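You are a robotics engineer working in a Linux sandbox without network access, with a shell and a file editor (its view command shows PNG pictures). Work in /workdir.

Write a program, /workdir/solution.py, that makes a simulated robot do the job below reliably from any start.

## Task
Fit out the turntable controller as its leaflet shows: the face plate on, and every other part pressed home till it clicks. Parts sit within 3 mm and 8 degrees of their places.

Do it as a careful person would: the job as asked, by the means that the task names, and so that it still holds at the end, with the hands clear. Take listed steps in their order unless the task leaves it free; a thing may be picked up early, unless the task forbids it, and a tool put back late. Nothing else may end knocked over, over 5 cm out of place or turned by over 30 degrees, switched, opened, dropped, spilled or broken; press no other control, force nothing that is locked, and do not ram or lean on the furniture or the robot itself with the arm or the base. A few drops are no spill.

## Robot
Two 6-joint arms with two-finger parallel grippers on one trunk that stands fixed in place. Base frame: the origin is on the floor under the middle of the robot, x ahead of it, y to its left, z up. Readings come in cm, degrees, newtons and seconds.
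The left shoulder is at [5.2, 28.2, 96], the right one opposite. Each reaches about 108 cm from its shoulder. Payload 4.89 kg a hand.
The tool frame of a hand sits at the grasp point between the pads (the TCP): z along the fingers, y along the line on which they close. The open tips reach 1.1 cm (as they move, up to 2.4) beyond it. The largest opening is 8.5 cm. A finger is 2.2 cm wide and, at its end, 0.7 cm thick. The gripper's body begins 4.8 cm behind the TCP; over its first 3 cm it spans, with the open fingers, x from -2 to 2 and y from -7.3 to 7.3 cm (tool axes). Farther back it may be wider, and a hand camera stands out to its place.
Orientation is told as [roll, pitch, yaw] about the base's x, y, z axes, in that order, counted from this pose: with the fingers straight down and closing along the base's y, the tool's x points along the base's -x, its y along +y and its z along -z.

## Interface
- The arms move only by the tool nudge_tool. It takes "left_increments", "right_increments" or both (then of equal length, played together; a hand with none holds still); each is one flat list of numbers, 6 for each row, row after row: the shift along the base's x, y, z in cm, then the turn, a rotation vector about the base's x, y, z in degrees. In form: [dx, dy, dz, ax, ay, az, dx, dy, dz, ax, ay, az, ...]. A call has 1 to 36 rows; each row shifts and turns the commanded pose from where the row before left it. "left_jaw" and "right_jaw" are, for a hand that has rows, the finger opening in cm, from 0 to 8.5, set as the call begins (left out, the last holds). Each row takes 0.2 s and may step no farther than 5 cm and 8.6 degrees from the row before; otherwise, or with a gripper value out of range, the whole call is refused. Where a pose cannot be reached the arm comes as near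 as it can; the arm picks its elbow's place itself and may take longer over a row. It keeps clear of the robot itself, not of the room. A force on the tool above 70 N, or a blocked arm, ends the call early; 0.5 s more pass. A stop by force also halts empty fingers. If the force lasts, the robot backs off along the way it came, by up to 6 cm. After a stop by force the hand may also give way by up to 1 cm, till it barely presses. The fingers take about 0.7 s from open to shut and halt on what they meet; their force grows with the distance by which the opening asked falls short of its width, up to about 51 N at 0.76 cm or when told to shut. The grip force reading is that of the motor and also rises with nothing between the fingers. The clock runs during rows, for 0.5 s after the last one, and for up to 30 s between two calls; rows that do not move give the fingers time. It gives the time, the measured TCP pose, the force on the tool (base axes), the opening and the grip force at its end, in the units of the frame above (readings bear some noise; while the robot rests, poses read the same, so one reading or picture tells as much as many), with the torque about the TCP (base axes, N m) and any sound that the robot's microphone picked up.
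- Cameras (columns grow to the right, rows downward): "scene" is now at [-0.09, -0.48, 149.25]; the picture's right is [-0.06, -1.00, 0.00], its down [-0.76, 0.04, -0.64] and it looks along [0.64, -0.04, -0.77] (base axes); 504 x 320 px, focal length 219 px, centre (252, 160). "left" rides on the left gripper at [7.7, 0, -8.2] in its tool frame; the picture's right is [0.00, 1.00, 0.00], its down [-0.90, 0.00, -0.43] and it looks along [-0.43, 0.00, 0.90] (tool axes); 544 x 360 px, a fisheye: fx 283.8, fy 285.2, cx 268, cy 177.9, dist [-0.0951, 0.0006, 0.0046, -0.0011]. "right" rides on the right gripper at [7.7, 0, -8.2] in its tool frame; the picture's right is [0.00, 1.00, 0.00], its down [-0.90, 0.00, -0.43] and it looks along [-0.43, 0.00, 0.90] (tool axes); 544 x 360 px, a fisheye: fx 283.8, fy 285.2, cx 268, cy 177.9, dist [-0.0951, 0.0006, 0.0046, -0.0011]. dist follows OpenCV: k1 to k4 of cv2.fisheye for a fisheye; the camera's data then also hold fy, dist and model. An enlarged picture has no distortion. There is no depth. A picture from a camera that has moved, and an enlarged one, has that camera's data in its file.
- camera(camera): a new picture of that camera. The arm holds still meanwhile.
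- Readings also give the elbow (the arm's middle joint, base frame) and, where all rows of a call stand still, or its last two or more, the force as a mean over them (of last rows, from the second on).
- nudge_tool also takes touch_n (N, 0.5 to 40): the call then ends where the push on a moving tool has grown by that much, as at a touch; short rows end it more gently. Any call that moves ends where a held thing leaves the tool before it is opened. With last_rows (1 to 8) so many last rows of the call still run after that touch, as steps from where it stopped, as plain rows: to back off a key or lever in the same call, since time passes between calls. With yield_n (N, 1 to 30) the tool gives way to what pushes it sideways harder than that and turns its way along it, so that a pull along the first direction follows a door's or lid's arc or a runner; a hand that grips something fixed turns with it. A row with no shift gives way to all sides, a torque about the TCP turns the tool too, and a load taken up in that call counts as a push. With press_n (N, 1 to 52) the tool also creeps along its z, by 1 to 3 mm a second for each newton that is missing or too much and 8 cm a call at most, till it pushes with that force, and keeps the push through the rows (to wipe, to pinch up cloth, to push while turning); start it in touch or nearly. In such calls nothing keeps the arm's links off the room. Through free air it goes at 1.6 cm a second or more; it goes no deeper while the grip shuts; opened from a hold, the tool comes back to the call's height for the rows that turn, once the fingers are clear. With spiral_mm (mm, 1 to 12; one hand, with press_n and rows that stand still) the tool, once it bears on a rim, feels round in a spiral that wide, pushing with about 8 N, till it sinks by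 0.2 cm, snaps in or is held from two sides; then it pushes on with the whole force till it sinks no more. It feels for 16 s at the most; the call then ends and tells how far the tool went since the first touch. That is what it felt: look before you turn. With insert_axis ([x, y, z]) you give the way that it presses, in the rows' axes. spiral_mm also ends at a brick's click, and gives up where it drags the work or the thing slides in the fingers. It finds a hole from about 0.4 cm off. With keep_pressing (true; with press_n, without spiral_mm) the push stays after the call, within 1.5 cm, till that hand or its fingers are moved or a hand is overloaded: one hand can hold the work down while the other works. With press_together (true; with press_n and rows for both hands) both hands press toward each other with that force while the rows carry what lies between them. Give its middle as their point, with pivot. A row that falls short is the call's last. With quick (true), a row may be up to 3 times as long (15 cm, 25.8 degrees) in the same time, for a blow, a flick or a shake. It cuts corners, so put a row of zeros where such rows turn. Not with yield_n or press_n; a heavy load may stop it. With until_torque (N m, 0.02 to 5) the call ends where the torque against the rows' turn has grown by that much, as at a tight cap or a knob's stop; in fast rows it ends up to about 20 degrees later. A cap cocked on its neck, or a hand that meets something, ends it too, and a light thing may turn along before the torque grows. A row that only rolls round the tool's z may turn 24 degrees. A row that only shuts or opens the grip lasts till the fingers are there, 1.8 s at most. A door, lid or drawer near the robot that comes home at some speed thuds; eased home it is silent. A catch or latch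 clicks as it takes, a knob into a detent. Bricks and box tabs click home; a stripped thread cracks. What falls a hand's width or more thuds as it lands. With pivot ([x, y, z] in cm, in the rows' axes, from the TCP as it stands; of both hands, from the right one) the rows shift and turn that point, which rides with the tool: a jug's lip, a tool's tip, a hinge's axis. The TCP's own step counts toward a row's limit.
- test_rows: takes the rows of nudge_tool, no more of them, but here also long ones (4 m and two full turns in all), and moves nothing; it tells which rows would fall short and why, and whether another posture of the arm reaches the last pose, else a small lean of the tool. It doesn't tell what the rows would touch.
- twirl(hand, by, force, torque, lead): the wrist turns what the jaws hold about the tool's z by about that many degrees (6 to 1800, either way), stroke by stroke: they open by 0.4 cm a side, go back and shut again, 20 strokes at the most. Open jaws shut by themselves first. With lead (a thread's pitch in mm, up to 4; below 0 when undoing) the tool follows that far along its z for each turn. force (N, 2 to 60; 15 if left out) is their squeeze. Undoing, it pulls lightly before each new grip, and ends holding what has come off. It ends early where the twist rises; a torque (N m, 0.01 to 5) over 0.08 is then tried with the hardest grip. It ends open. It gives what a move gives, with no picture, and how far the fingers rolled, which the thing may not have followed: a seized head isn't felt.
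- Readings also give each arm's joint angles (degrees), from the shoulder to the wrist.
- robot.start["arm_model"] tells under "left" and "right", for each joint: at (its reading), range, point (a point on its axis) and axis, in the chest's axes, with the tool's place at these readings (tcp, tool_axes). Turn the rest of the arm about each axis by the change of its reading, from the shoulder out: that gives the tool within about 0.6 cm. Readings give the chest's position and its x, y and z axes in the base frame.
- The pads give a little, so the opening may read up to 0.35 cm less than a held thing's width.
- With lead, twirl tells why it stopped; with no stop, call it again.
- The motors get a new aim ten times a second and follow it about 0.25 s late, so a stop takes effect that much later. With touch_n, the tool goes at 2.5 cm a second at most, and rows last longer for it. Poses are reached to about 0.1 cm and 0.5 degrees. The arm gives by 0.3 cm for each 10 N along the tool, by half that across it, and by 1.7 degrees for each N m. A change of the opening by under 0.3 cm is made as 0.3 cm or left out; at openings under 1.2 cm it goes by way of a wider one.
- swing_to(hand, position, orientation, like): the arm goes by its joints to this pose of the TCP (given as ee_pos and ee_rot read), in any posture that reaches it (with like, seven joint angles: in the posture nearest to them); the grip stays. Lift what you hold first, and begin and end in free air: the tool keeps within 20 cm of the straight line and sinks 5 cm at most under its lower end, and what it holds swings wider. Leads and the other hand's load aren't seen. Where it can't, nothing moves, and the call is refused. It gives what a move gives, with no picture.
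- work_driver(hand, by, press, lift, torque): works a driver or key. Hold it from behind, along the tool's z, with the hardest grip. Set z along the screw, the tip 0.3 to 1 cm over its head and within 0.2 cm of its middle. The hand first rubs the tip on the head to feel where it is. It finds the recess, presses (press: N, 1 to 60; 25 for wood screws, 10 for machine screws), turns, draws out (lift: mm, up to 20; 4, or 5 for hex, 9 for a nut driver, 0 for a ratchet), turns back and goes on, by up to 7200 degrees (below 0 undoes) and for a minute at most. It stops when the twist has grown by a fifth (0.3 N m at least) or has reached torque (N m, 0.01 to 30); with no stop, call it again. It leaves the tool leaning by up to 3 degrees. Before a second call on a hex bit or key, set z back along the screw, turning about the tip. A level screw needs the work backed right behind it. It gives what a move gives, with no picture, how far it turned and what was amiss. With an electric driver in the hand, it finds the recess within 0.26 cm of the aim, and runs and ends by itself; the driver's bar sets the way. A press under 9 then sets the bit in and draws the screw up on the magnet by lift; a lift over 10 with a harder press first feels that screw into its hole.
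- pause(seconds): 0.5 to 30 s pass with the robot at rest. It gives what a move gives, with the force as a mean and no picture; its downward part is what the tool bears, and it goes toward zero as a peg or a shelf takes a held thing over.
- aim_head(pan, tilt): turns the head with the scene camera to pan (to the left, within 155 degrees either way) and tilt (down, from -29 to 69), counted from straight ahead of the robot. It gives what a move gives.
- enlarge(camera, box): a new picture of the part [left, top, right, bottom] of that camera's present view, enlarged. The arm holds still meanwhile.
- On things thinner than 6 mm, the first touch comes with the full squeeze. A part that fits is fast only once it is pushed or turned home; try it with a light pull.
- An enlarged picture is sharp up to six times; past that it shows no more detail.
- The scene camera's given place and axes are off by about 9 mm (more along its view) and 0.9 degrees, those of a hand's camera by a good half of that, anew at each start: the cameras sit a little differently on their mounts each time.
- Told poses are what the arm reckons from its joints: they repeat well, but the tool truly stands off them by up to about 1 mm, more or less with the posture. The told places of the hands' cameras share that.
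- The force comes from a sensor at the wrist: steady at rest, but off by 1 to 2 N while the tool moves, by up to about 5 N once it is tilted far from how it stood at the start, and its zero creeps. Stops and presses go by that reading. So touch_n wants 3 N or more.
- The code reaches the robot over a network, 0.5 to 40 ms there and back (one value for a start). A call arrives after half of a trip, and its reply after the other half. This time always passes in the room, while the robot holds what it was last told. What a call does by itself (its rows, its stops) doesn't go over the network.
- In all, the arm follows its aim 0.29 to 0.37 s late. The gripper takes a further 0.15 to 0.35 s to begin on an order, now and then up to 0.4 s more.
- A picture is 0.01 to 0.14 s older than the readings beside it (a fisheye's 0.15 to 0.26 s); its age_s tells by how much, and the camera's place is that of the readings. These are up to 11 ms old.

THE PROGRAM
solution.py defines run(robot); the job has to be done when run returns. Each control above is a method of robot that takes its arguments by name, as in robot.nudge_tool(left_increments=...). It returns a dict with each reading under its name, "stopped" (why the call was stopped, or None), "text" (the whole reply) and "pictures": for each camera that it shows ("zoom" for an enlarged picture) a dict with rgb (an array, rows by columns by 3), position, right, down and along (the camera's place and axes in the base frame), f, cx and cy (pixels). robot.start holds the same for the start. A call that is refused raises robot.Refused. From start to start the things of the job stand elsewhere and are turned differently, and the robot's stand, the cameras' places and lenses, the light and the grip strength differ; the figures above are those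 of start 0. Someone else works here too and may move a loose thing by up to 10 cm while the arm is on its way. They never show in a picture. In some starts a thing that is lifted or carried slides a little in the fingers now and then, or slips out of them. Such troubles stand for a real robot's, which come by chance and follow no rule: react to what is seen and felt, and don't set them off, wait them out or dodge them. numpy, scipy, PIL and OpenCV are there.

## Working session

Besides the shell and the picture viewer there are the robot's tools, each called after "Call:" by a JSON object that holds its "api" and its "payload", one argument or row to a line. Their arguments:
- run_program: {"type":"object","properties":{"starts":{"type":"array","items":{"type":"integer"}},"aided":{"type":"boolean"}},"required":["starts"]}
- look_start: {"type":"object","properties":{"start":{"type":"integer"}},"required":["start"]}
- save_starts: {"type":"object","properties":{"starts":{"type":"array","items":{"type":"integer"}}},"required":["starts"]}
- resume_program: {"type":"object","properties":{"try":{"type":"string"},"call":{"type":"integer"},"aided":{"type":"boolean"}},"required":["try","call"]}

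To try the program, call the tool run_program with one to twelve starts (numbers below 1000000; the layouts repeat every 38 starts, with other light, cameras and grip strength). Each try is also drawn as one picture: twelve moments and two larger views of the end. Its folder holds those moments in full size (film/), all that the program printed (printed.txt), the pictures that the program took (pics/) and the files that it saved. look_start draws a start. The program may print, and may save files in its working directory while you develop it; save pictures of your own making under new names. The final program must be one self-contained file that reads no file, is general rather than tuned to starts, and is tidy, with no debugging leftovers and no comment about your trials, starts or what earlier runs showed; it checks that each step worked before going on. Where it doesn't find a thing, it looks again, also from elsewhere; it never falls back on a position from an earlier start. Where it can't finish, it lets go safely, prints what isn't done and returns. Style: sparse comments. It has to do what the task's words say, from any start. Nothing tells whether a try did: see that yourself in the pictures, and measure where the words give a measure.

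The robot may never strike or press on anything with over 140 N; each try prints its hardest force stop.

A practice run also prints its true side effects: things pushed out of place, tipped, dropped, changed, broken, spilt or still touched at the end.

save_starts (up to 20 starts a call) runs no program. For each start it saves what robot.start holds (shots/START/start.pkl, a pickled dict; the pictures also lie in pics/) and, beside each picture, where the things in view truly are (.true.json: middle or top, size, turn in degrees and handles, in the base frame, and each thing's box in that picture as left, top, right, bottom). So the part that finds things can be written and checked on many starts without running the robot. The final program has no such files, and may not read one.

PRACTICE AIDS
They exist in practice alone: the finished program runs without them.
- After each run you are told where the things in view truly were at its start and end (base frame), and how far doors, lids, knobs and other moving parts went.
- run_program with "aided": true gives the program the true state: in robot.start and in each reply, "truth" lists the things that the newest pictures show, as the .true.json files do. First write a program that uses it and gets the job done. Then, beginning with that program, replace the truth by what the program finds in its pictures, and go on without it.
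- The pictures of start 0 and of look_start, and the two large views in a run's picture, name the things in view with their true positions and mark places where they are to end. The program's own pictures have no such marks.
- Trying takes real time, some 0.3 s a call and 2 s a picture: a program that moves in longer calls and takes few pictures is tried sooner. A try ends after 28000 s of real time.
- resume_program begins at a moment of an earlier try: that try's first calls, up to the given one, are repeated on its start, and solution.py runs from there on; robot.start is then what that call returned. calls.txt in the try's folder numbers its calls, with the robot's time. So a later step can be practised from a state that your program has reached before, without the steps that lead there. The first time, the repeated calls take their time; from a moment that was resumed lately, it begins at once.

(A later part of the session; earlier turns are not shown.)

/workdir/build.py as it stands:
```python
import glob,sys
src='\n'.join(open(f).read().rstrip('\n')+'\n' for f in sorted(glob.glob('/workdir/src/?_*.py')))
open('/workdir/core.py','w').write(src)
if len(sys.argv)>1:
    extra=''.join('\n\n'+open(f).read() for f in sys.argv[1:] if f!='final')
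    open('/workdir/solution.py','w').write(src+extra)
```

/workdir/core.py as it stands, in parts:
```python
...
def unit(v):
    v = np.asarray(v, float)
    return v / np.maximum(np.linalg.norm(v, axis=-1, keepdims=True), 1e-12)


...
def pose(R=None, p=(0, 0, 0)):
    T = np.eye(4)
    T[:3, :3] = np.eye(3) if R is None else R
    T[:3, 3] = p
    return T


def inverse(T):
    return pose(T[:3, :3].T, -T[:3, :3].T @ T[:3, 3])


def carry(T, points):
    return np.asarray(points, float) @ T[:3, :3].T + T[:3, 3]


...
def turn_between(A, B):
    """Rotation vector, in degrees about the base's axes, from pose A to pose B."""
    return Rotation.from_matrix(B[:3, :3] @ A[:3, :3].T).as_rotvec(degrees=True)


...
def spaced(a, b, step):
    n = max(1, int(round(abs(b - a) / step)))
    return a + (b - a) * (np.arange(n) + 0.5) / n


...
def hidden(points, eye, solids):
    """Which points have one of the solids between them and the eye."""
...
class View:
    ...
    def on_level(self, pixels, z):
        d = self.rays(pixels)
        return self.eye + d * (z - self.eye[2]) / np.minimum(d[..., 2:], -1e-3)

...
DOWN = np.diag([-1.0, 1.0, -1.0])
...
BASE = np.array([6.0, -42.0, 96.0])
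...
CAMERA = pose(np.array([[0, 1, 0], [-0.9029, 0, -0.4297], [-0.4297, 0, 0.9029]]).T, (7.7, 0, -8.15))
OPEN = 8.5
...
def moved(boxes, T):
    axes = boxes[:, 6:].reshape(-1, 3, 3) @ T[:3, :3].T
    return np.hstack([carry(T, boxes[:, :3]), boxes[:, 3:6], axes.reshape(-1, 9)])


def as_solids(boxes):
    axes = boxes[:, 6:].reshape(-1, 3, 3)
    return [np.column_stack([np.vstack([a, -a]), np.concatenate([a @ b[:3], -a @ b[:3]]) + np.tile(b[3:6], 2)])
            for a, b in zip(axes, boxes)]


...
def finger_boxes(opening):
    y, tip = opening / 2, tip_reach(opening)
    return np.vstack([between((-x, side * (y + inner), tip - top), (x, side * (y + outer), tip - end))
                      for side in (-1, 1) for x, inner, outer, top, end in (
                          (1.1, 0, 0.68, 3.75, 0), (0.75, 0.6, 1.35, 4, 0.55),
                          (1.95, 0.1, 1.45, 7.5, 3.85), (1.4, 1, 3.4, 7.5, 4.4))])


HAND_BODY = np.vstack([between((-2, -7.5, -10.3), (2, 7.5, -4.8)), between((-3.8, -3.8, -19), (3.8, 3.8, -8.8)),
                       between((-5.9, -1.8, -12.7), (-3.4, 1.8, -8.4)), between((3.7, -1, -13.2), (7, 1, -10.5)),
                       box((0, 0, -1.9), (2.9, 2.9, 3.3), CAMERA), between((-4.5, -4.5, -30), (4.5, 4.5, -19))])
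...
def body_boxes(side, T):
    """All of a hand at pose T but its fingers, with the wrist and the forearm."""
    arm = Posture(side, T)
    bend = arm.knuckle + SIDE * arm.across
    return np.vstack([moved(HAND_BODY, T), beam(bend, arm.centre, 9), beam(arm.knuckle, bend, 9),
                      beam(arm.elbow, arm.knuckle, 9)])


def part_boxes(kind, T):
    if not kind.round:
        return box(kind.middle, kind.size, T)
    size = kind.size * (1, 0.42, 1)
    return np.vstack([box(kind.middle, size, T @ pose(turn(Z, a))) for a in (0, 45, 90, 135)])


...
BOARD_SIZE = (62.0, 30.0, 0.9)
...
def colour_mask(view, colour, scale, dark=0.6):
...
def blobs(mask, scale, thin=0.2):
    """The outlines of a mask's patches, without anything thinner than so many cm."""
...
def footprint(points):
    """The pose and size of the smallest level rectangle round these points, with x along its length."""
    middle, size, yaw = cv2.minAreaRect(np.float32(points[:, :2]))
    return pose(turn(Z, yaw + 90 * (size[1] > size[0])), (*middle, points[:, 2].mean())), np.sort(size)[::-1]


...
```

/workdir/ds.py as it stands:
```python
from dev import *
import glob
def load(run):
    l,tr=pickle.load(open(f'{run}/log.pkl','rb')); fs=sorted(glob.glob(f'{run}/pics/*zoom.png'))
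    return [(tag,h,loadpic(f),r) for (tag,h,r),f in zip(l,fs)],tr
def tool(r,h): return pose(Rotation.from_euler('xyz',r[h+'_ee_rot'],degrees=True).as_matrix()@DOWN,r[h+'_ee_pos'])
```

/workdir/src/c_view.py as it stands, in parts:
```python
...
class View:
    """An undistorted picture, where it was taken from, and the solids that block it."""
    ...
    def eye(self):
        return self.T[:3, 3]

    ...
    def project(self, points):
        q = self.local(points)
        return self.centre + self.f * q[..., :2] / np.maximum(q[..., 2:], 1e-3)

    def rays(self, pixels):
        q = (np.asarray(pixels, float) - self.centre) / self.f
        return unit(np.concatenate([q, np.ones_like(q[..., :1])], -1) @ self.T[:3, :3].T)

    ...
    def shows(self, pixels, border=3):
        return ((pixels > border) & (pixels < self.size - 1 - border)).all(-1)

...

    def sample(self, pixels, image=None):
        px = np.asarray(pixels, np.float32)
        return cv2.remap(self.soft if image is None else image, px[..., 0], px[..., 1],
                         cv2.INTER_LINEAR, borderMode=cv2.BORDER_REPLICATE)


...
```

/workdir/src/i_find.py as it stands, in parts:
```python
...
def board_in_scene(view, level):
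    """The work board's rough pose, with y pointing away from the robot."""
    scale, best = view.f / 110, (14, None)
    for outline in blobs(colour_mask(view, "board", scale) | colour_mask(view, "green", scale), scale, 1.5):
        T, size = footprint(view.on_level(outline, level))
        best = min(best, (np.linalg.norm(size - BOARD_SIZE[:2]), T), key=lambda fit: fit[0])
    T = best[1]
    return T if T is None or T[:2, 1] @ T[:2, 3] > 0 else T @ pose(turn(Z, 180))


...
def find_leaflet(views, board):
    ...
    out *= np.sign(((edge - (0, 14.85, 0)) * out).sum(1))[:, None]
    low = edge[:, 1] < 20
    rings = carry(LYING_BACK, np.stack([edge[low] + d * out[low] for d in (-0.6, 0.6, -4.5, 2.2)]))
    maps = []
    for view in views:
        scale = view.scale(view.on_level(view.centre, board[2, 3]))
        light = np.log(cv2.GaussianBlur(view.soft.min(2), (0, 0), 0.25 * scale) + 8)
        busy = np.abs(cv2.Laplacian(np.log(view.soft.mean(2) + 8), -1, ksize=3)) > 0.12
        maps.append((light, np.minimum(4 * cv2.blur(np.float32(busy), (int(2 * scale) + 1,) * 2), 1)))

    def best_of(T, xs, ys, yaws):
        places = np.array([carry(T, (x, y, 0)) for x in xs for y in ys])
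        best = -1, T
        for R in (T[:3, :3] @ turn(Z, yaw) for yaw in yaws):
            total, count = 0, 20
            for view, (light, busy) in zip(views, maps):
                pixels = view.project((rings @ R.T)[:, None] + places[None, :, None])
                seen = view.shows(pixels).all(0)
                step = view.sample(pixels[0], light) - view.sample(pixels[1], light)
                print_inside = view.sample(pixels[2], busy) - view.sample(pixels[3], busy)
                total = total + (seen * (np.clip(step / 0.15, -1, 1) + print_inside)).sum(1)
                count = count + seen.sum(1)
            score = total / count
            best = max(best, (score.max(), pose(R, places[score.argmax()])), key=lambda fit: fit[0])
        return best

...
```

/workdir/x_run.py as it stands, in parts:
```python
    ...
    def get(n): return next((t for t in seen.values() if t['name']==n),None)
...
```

View /workdir/pics/m.png

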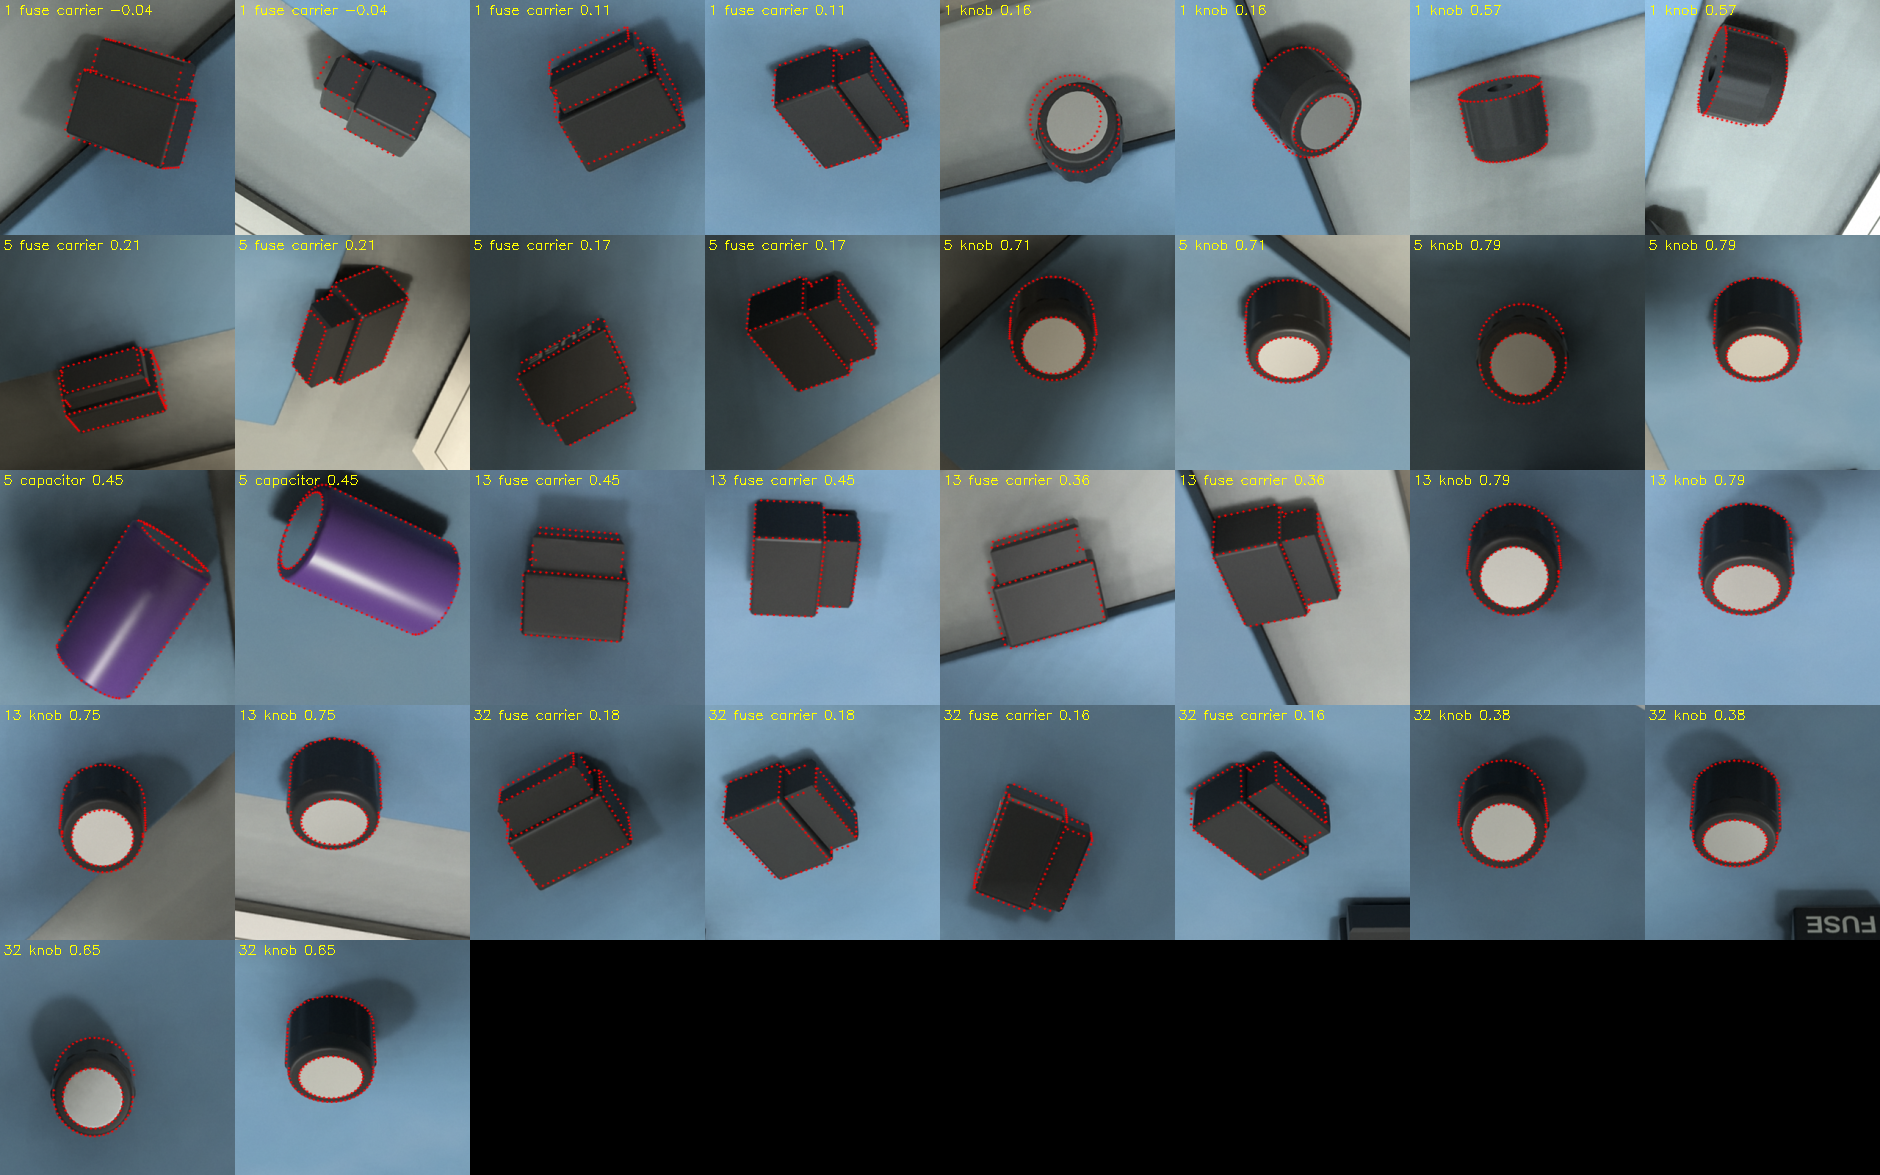

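```bash
cd /workdir && python3 - <<'E'
s=open('src/i_find.py').read()
a=s.index('    scale, best = view.f / 110'); b=s.index('    T = best[1]\n')
s=s[:a]+'''    scale, best = view.f / 110, (30, None)
    green = colour_mask(view, "green", scale)
    greens = [c for c in blobs(green, scale, 2.0) if 90 < footprint(view.on_level(c, level))[1].prod() < 500]
    for outline in blobs(colour_mask(view, "board", scale) | green, scale, 1.5):
        if any(cv2.pointPolygonTest(outline, tuple(c.mean(0)), False) > 0 for c in greens):
            T, size = footprint(view.on_level(outline, level))
            best = min(best, (np.linalg.norm(size - BOARD_SIZE[:2]), T), key=lambda fit: fit[0])
'''+s[b:]
open('src/i_find.py','w').write(s)
E
python3 build.py && python3 u5.py | grep -v plate
```

```text
0 ([0.2, 0.6], 1); 1 ([0.6, -0.2], 1); 2 ([-0.4, 1.0], -1); 3 ([1.1, -0.4], -1); 4 None; 5 ([-0.8, -0.3], 0); 6 ([1.8, 0.7], -1); 7 ([-0.3, -2.1], -1); 8 ([2.5, 1.0], 1); 9 ([0.6, -1.5], 0); 10 ([-0.1, 2.0], 0); 11 ([-0.0, 0.3], 1); 12 ([-1.5, 0.6], 0); 13 [81.477 -6.504]; 14 ([1.1, 1.0], 1); 15 ([-2.5, -0.3], -1); 16 ([-0.3, 0.9], 0); 17 None; 18 ([1.6, 2.1], 0); 19 ([1.3, -0.1], -1); 20 ([-3.6, 0.6], 1); 21 ([-0.9, 0.1], 1); 22 ([-0.2, 1.4], 0); 23 ([-2.7, 0.2], -1); 24 ([1.0, 1.6], -1); 25 ([1.0, 2.2], 1); 26 ([-2.9, -1.0], 0); 27 ([1.3, -0.0], 1); 28 ([0.2, -1.0], 0); 29 ([-0.6, 1.2], 1); 30 ([0.2, 1.5], 0); 31 ([0.1, 1.5], -1); 32 ([-3.8, 1.6], 0); 33 ([-0.8, 2.1], 1); 34 ([-2.0, -0.2], -1); 35 ([0.5, 0.1], -1); 36 ([-2.6, -1.0], 0); 37 ([2.7, 0.9], 0); 
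1 board [ 0.478  0.207 -0.     0.     0.     0.43 ] [ 0.161 -0.081 -0.14   0.054 -0.366  0.152] 0.41
  chassis [ 0.158 -0.285 -0.117 -0.588  0.146  0.056] 0.8781373500823975
  leaflet [-14.914  -5.705  -0.117   0.058  -0.366   2.902] 1.9292821884155273
5 board [-0.338 -0.69  -0.     0.     0.    -0.403] [-0.033  0.52  -0.638  0.448 -0.07   0.613] 0.23
  chassis [-0.069  0.986 -0.816 -0.067 -0.676 -0.482] 0.8426308631896973
  leaflet [-1.177 -2.507 -0.432  0.447 -0.078 -1.387] 1.798159122467041
13 board [ 1.648  4.351 -0.     0.     0.     1.61 ] [-0.154 -0.153  0.628 -0.052 -0.621 -0.263] 0.37
  chassis [ 0.103  0.113  0.466  0.707  0.057 -0.526] 0.7596819400787354
  leaflet [-0.266 -0.423  0.772 -0.037 -0.622 -1.013] 1.6622540950775146
32 board [-1.194 -0.659  0.     0.     0.     0.403] [ 0.313  0.312  0.323 -0.291  0.433  0.257] 0.45
  chassis [ 0.161  0.132  0.344 -0.161  0.836  0.158] 0.801511287689209
  leaflet [ 0.246  0.624  0.109 -0.333  0.401  0.757] 1.719550609588623
```

View /workdir/pics/m.png

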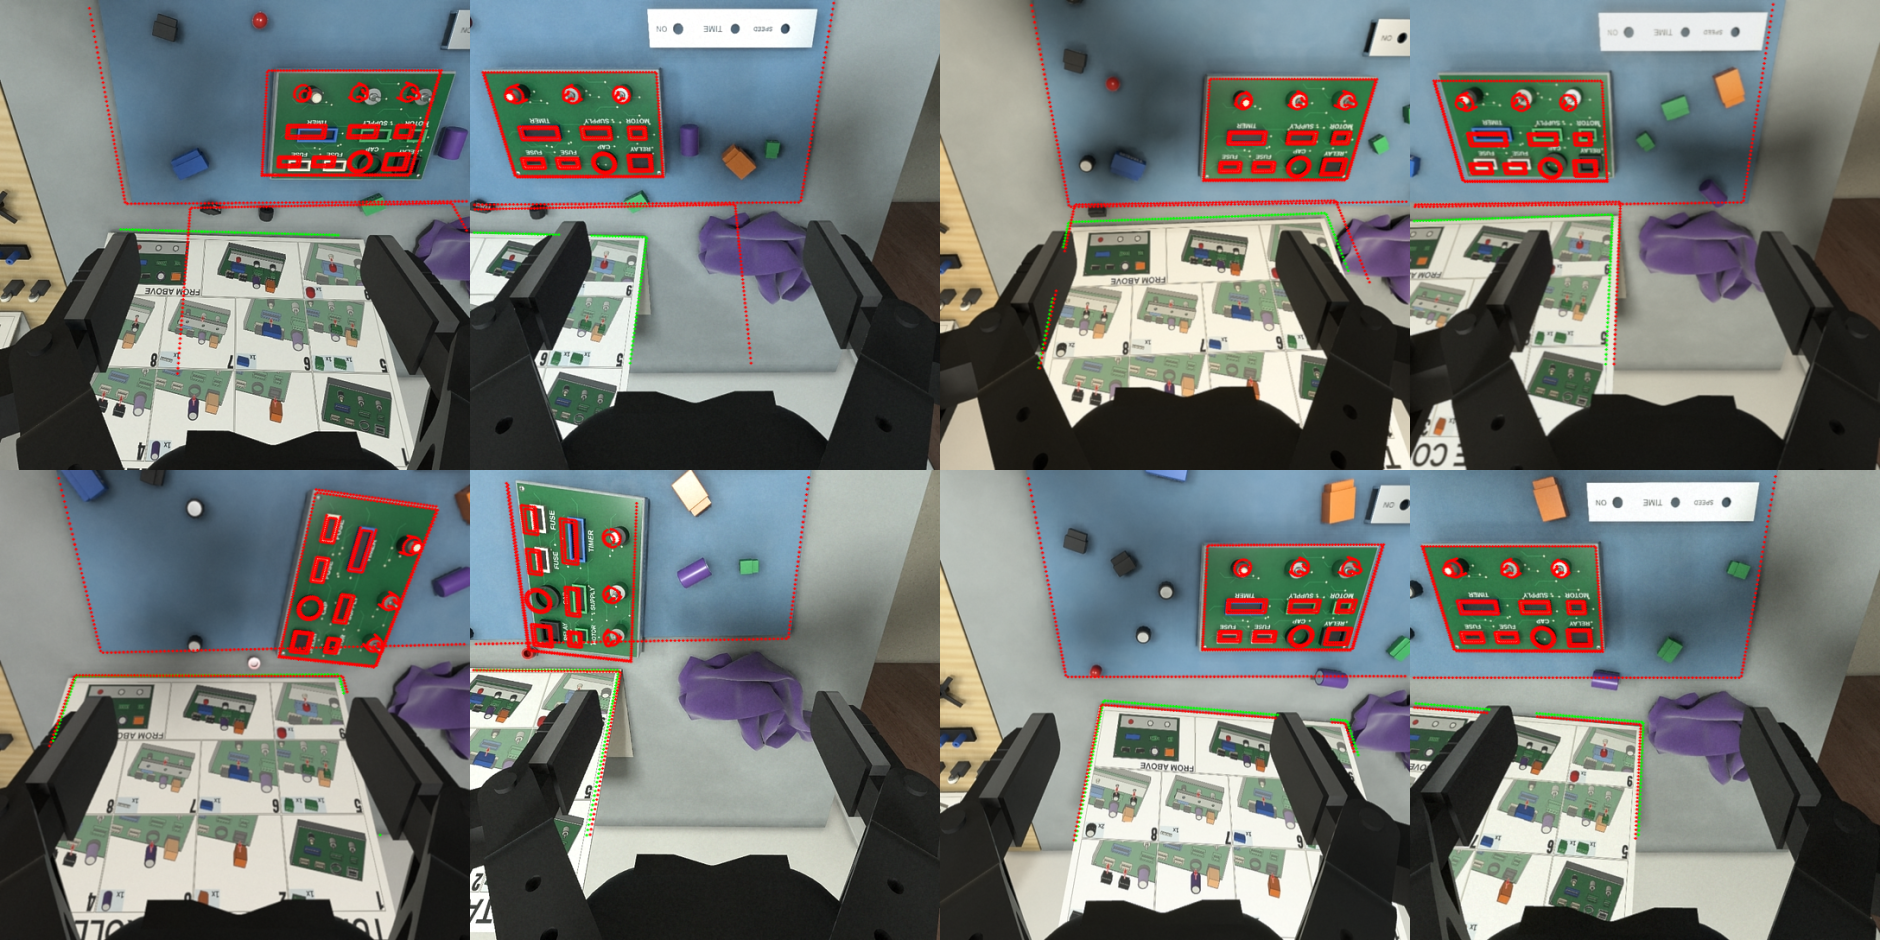

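```bash
cd /workdir && python3 - <<'E'
s=open('src/i_find.py').read()
s=s.replace('''        maps.append((light, np.minimum(4 * cv2.blur(np.float32(busy), (int(2 * scale) + 1,) * 2), 1)))
''','''        busy = np.minimum(4 * cv2.blur(np.float32(busy), (int(2 * scale) + 1,) * 2), 1)
        blue = cv2.dilate(colour_mask(view, "board", scale), np.ones((5, 5), np.uint8))
        maps.append(np.dstack([light, busy, blue, view.unblocked()]).astype(np.float32))
''').replace('''            for view, (light, busy) in zip(views, maps):
                pixels = view.project((rings @ R.T)[:, None] + places[None, :, None])
                seen = view.shows(pixels).all(0)
                step = view.sample(pixels[0], light) - view.sample(pixels[1], light)
                print_inside = view.sample(pixels[2], busy) - view.sample(pixels[3], busy)
                total = total + (seen * (np.clip(step / 0.15, -1, 1) + print_inside)).sum(1)
''','''            for view, layers in zip(views, maps):
                pixels = view.project((rings @ R.T)[:, None] + places[None, :, None])
                light, busy, blue, free = np.moveaxis([view.sample(ring, layers) for ring in pixels], -1, 0)
                seen = view.shows(pixels[:2]).all(0) * free[0] * free[1]
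                step = np.clip((light[0] - light[1]) / 0.15, -1, 1) * (1 - blue[1])
                total = total + (seen * (step + view.shows(pixels[2:]).all(0) * (busy[2] - busy[3]))).sum(1)
''')
open('src/i_find.py','w').write(s)
s=open('src/c_view.py').read()
s=s.replace('''    def sample(self, pixels''','''    def unblocked(self):
        grid = np.stack(np.meshgrid(*(spaced(0, n, 8) for n in self.size)), -1)
        covered = hidden(self.eye + 20 * self.rays(grid.reshape(-1, 2)), self.eye, self.blockers)
        return cv2.resize(np.float32(~covered).reshape(grid.shape[:2]), tuple(self.size.tolist()))

    def sample(self, pixels''')
open('src/c_view.py','w').write(s)
E
python3 build.py && python3 u5.py | grep leaflet
cat > src/j_hand.py <<'E'

# ---------------------------------------------------------------- working a hand

STILL = np.zeros(6)


class Hand:
    """One arm with its gripper and camera."""

    def __init__(self, robot, side):
        self.robot, self.side = robot, side
        self.base = BASE * (1, -1 if side == "left" else 1, 1)
        self.lens = robot.start["pictures"][side]
        self.correction, self.cast = np.eye(4), np.zeros(2)
        self.calibrated = self.parked = False
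        self.load = None
        self.clicks = 0
        self.read(robot.start)

    def read(self, reply):
        R = Rotation.from_euler("xyz", reply[self.side + "_ee_rot"], degrees=True).as_matrix()
        self.T = pose(R @ DOWN, reply[self.side + "_ee_pos"])
        self.opening = reply[self.side + "_opening"]
        self.force = np.array(reply.get(self.side + "_mean force", reply[self.side + "_wrist_force"]))
        self.stopped = reply.get("stopped")
        self.clicks += "click" in reply.get("text", "").lower()

    def send(self, rows, jaw=None, **options):
        """Plays rows; tells whether they ran to their end."""
        self.parked = False
        if jaw is not None:
            options[self.side + "_jaw"] = float(np.clip(jaw, 0, OPEN))
        for i in range(0, len(rows), 36):
            options[self.side + "_increments"] = np.ravel(rows[i:i + 36]).tolist()
            self.read(self.robot.nudge_tool(**options))
            if self.stopped:
                return False
        return True

    def slide(self, T, step=3.0, rest=0, **options):
        """Goes to T in a straight line, in rows of about so many cm."""
        row = np.concatenate([T[:3, 3] - self.T[:3, 3], turn_between(self.T, T)])
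        n = int(max(np.linalg.norm(row[:3]) / step, np.linalg.norm(row[3:]) / 5)) + 1
        return self.send([row / n] * n + [STILL] * rest, **options)

    def settle(self, T, within=0.07):
        for _ in range(4):
            if np.linalg.norm(T[:3, 3] - self.T[:3, 3]) < within and np.linalg.norm(turn_between(self.T, T)) < 0.6:
                break
            self.slide(T, 1.0, rest=1)

    def grip(self, opening):
        self.send([STILL] * 5, jaw=opening)

    def boxes(self, T, opening=None):
        """The room that the hand takes at pose T, with what it holds."""
        boxes = [body_boxes(self.side, T), moved(finger_boxes(self.opening if opening is None else opening), T)]
        return np.vstack(boxes + ([part_boxes(self.load.kind, T @ self.load.T)] if self.load else []))

    def photo(self, point, radius, blockers=()):
        """An enlarged picture of so many cm round a point."""
        q, lens = carry(inverse(self.T @ CAMERA @ self.correction), point), self.lens
        off = np.arctan2(np.hypot(*q[:2]), q[2])
        off *= np.polyval([*lens["dist"][::-1], 1], off ** 2)
        middle = (lens["cx"], lens["cy"]) + off * unit(q[:2]) * (lens["f"], lens["fy"])
        half, size = lens["f"] * np.arctan2(radius, np.linalg.norm(q)), np.array(lens["rgb"].shape[1::-1])
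        middle = np.clip(middle, 0.3 * half, size - 0.3 * half)
        corners = np.concatenate([np.maximum(middle - half, 0), np.minimum(middle + half, size)])
        picture = self.robot.enlarge(camera=self.side, box=corners.tolist())["pictures"]["zoom"]
        own = as_solids(moved(np.vstack([finger_boxes(self.opening), HAND_BODY[:1]]), self.T))
        view = View(picture, self.correction, own + list(blockers), self.cast)
        view.hand = self
        return view
E
```

```text
  leaflet [-0.543  0.639 -0.018  0.062 -0.365  1.402] 2.634279251098633
  leaflet [-0.64   0.939 -0.404  0.446 -0.082 -0.387] 2.2947559356689453
  leaflet [-0.542 -0.283  0.769 -0.038 -0.622 -0.763] 2.361572742462158
  leaflet [ 0.239  0.823  0.108 -0.33   0.404  1.507] 2.1026864051818848
```

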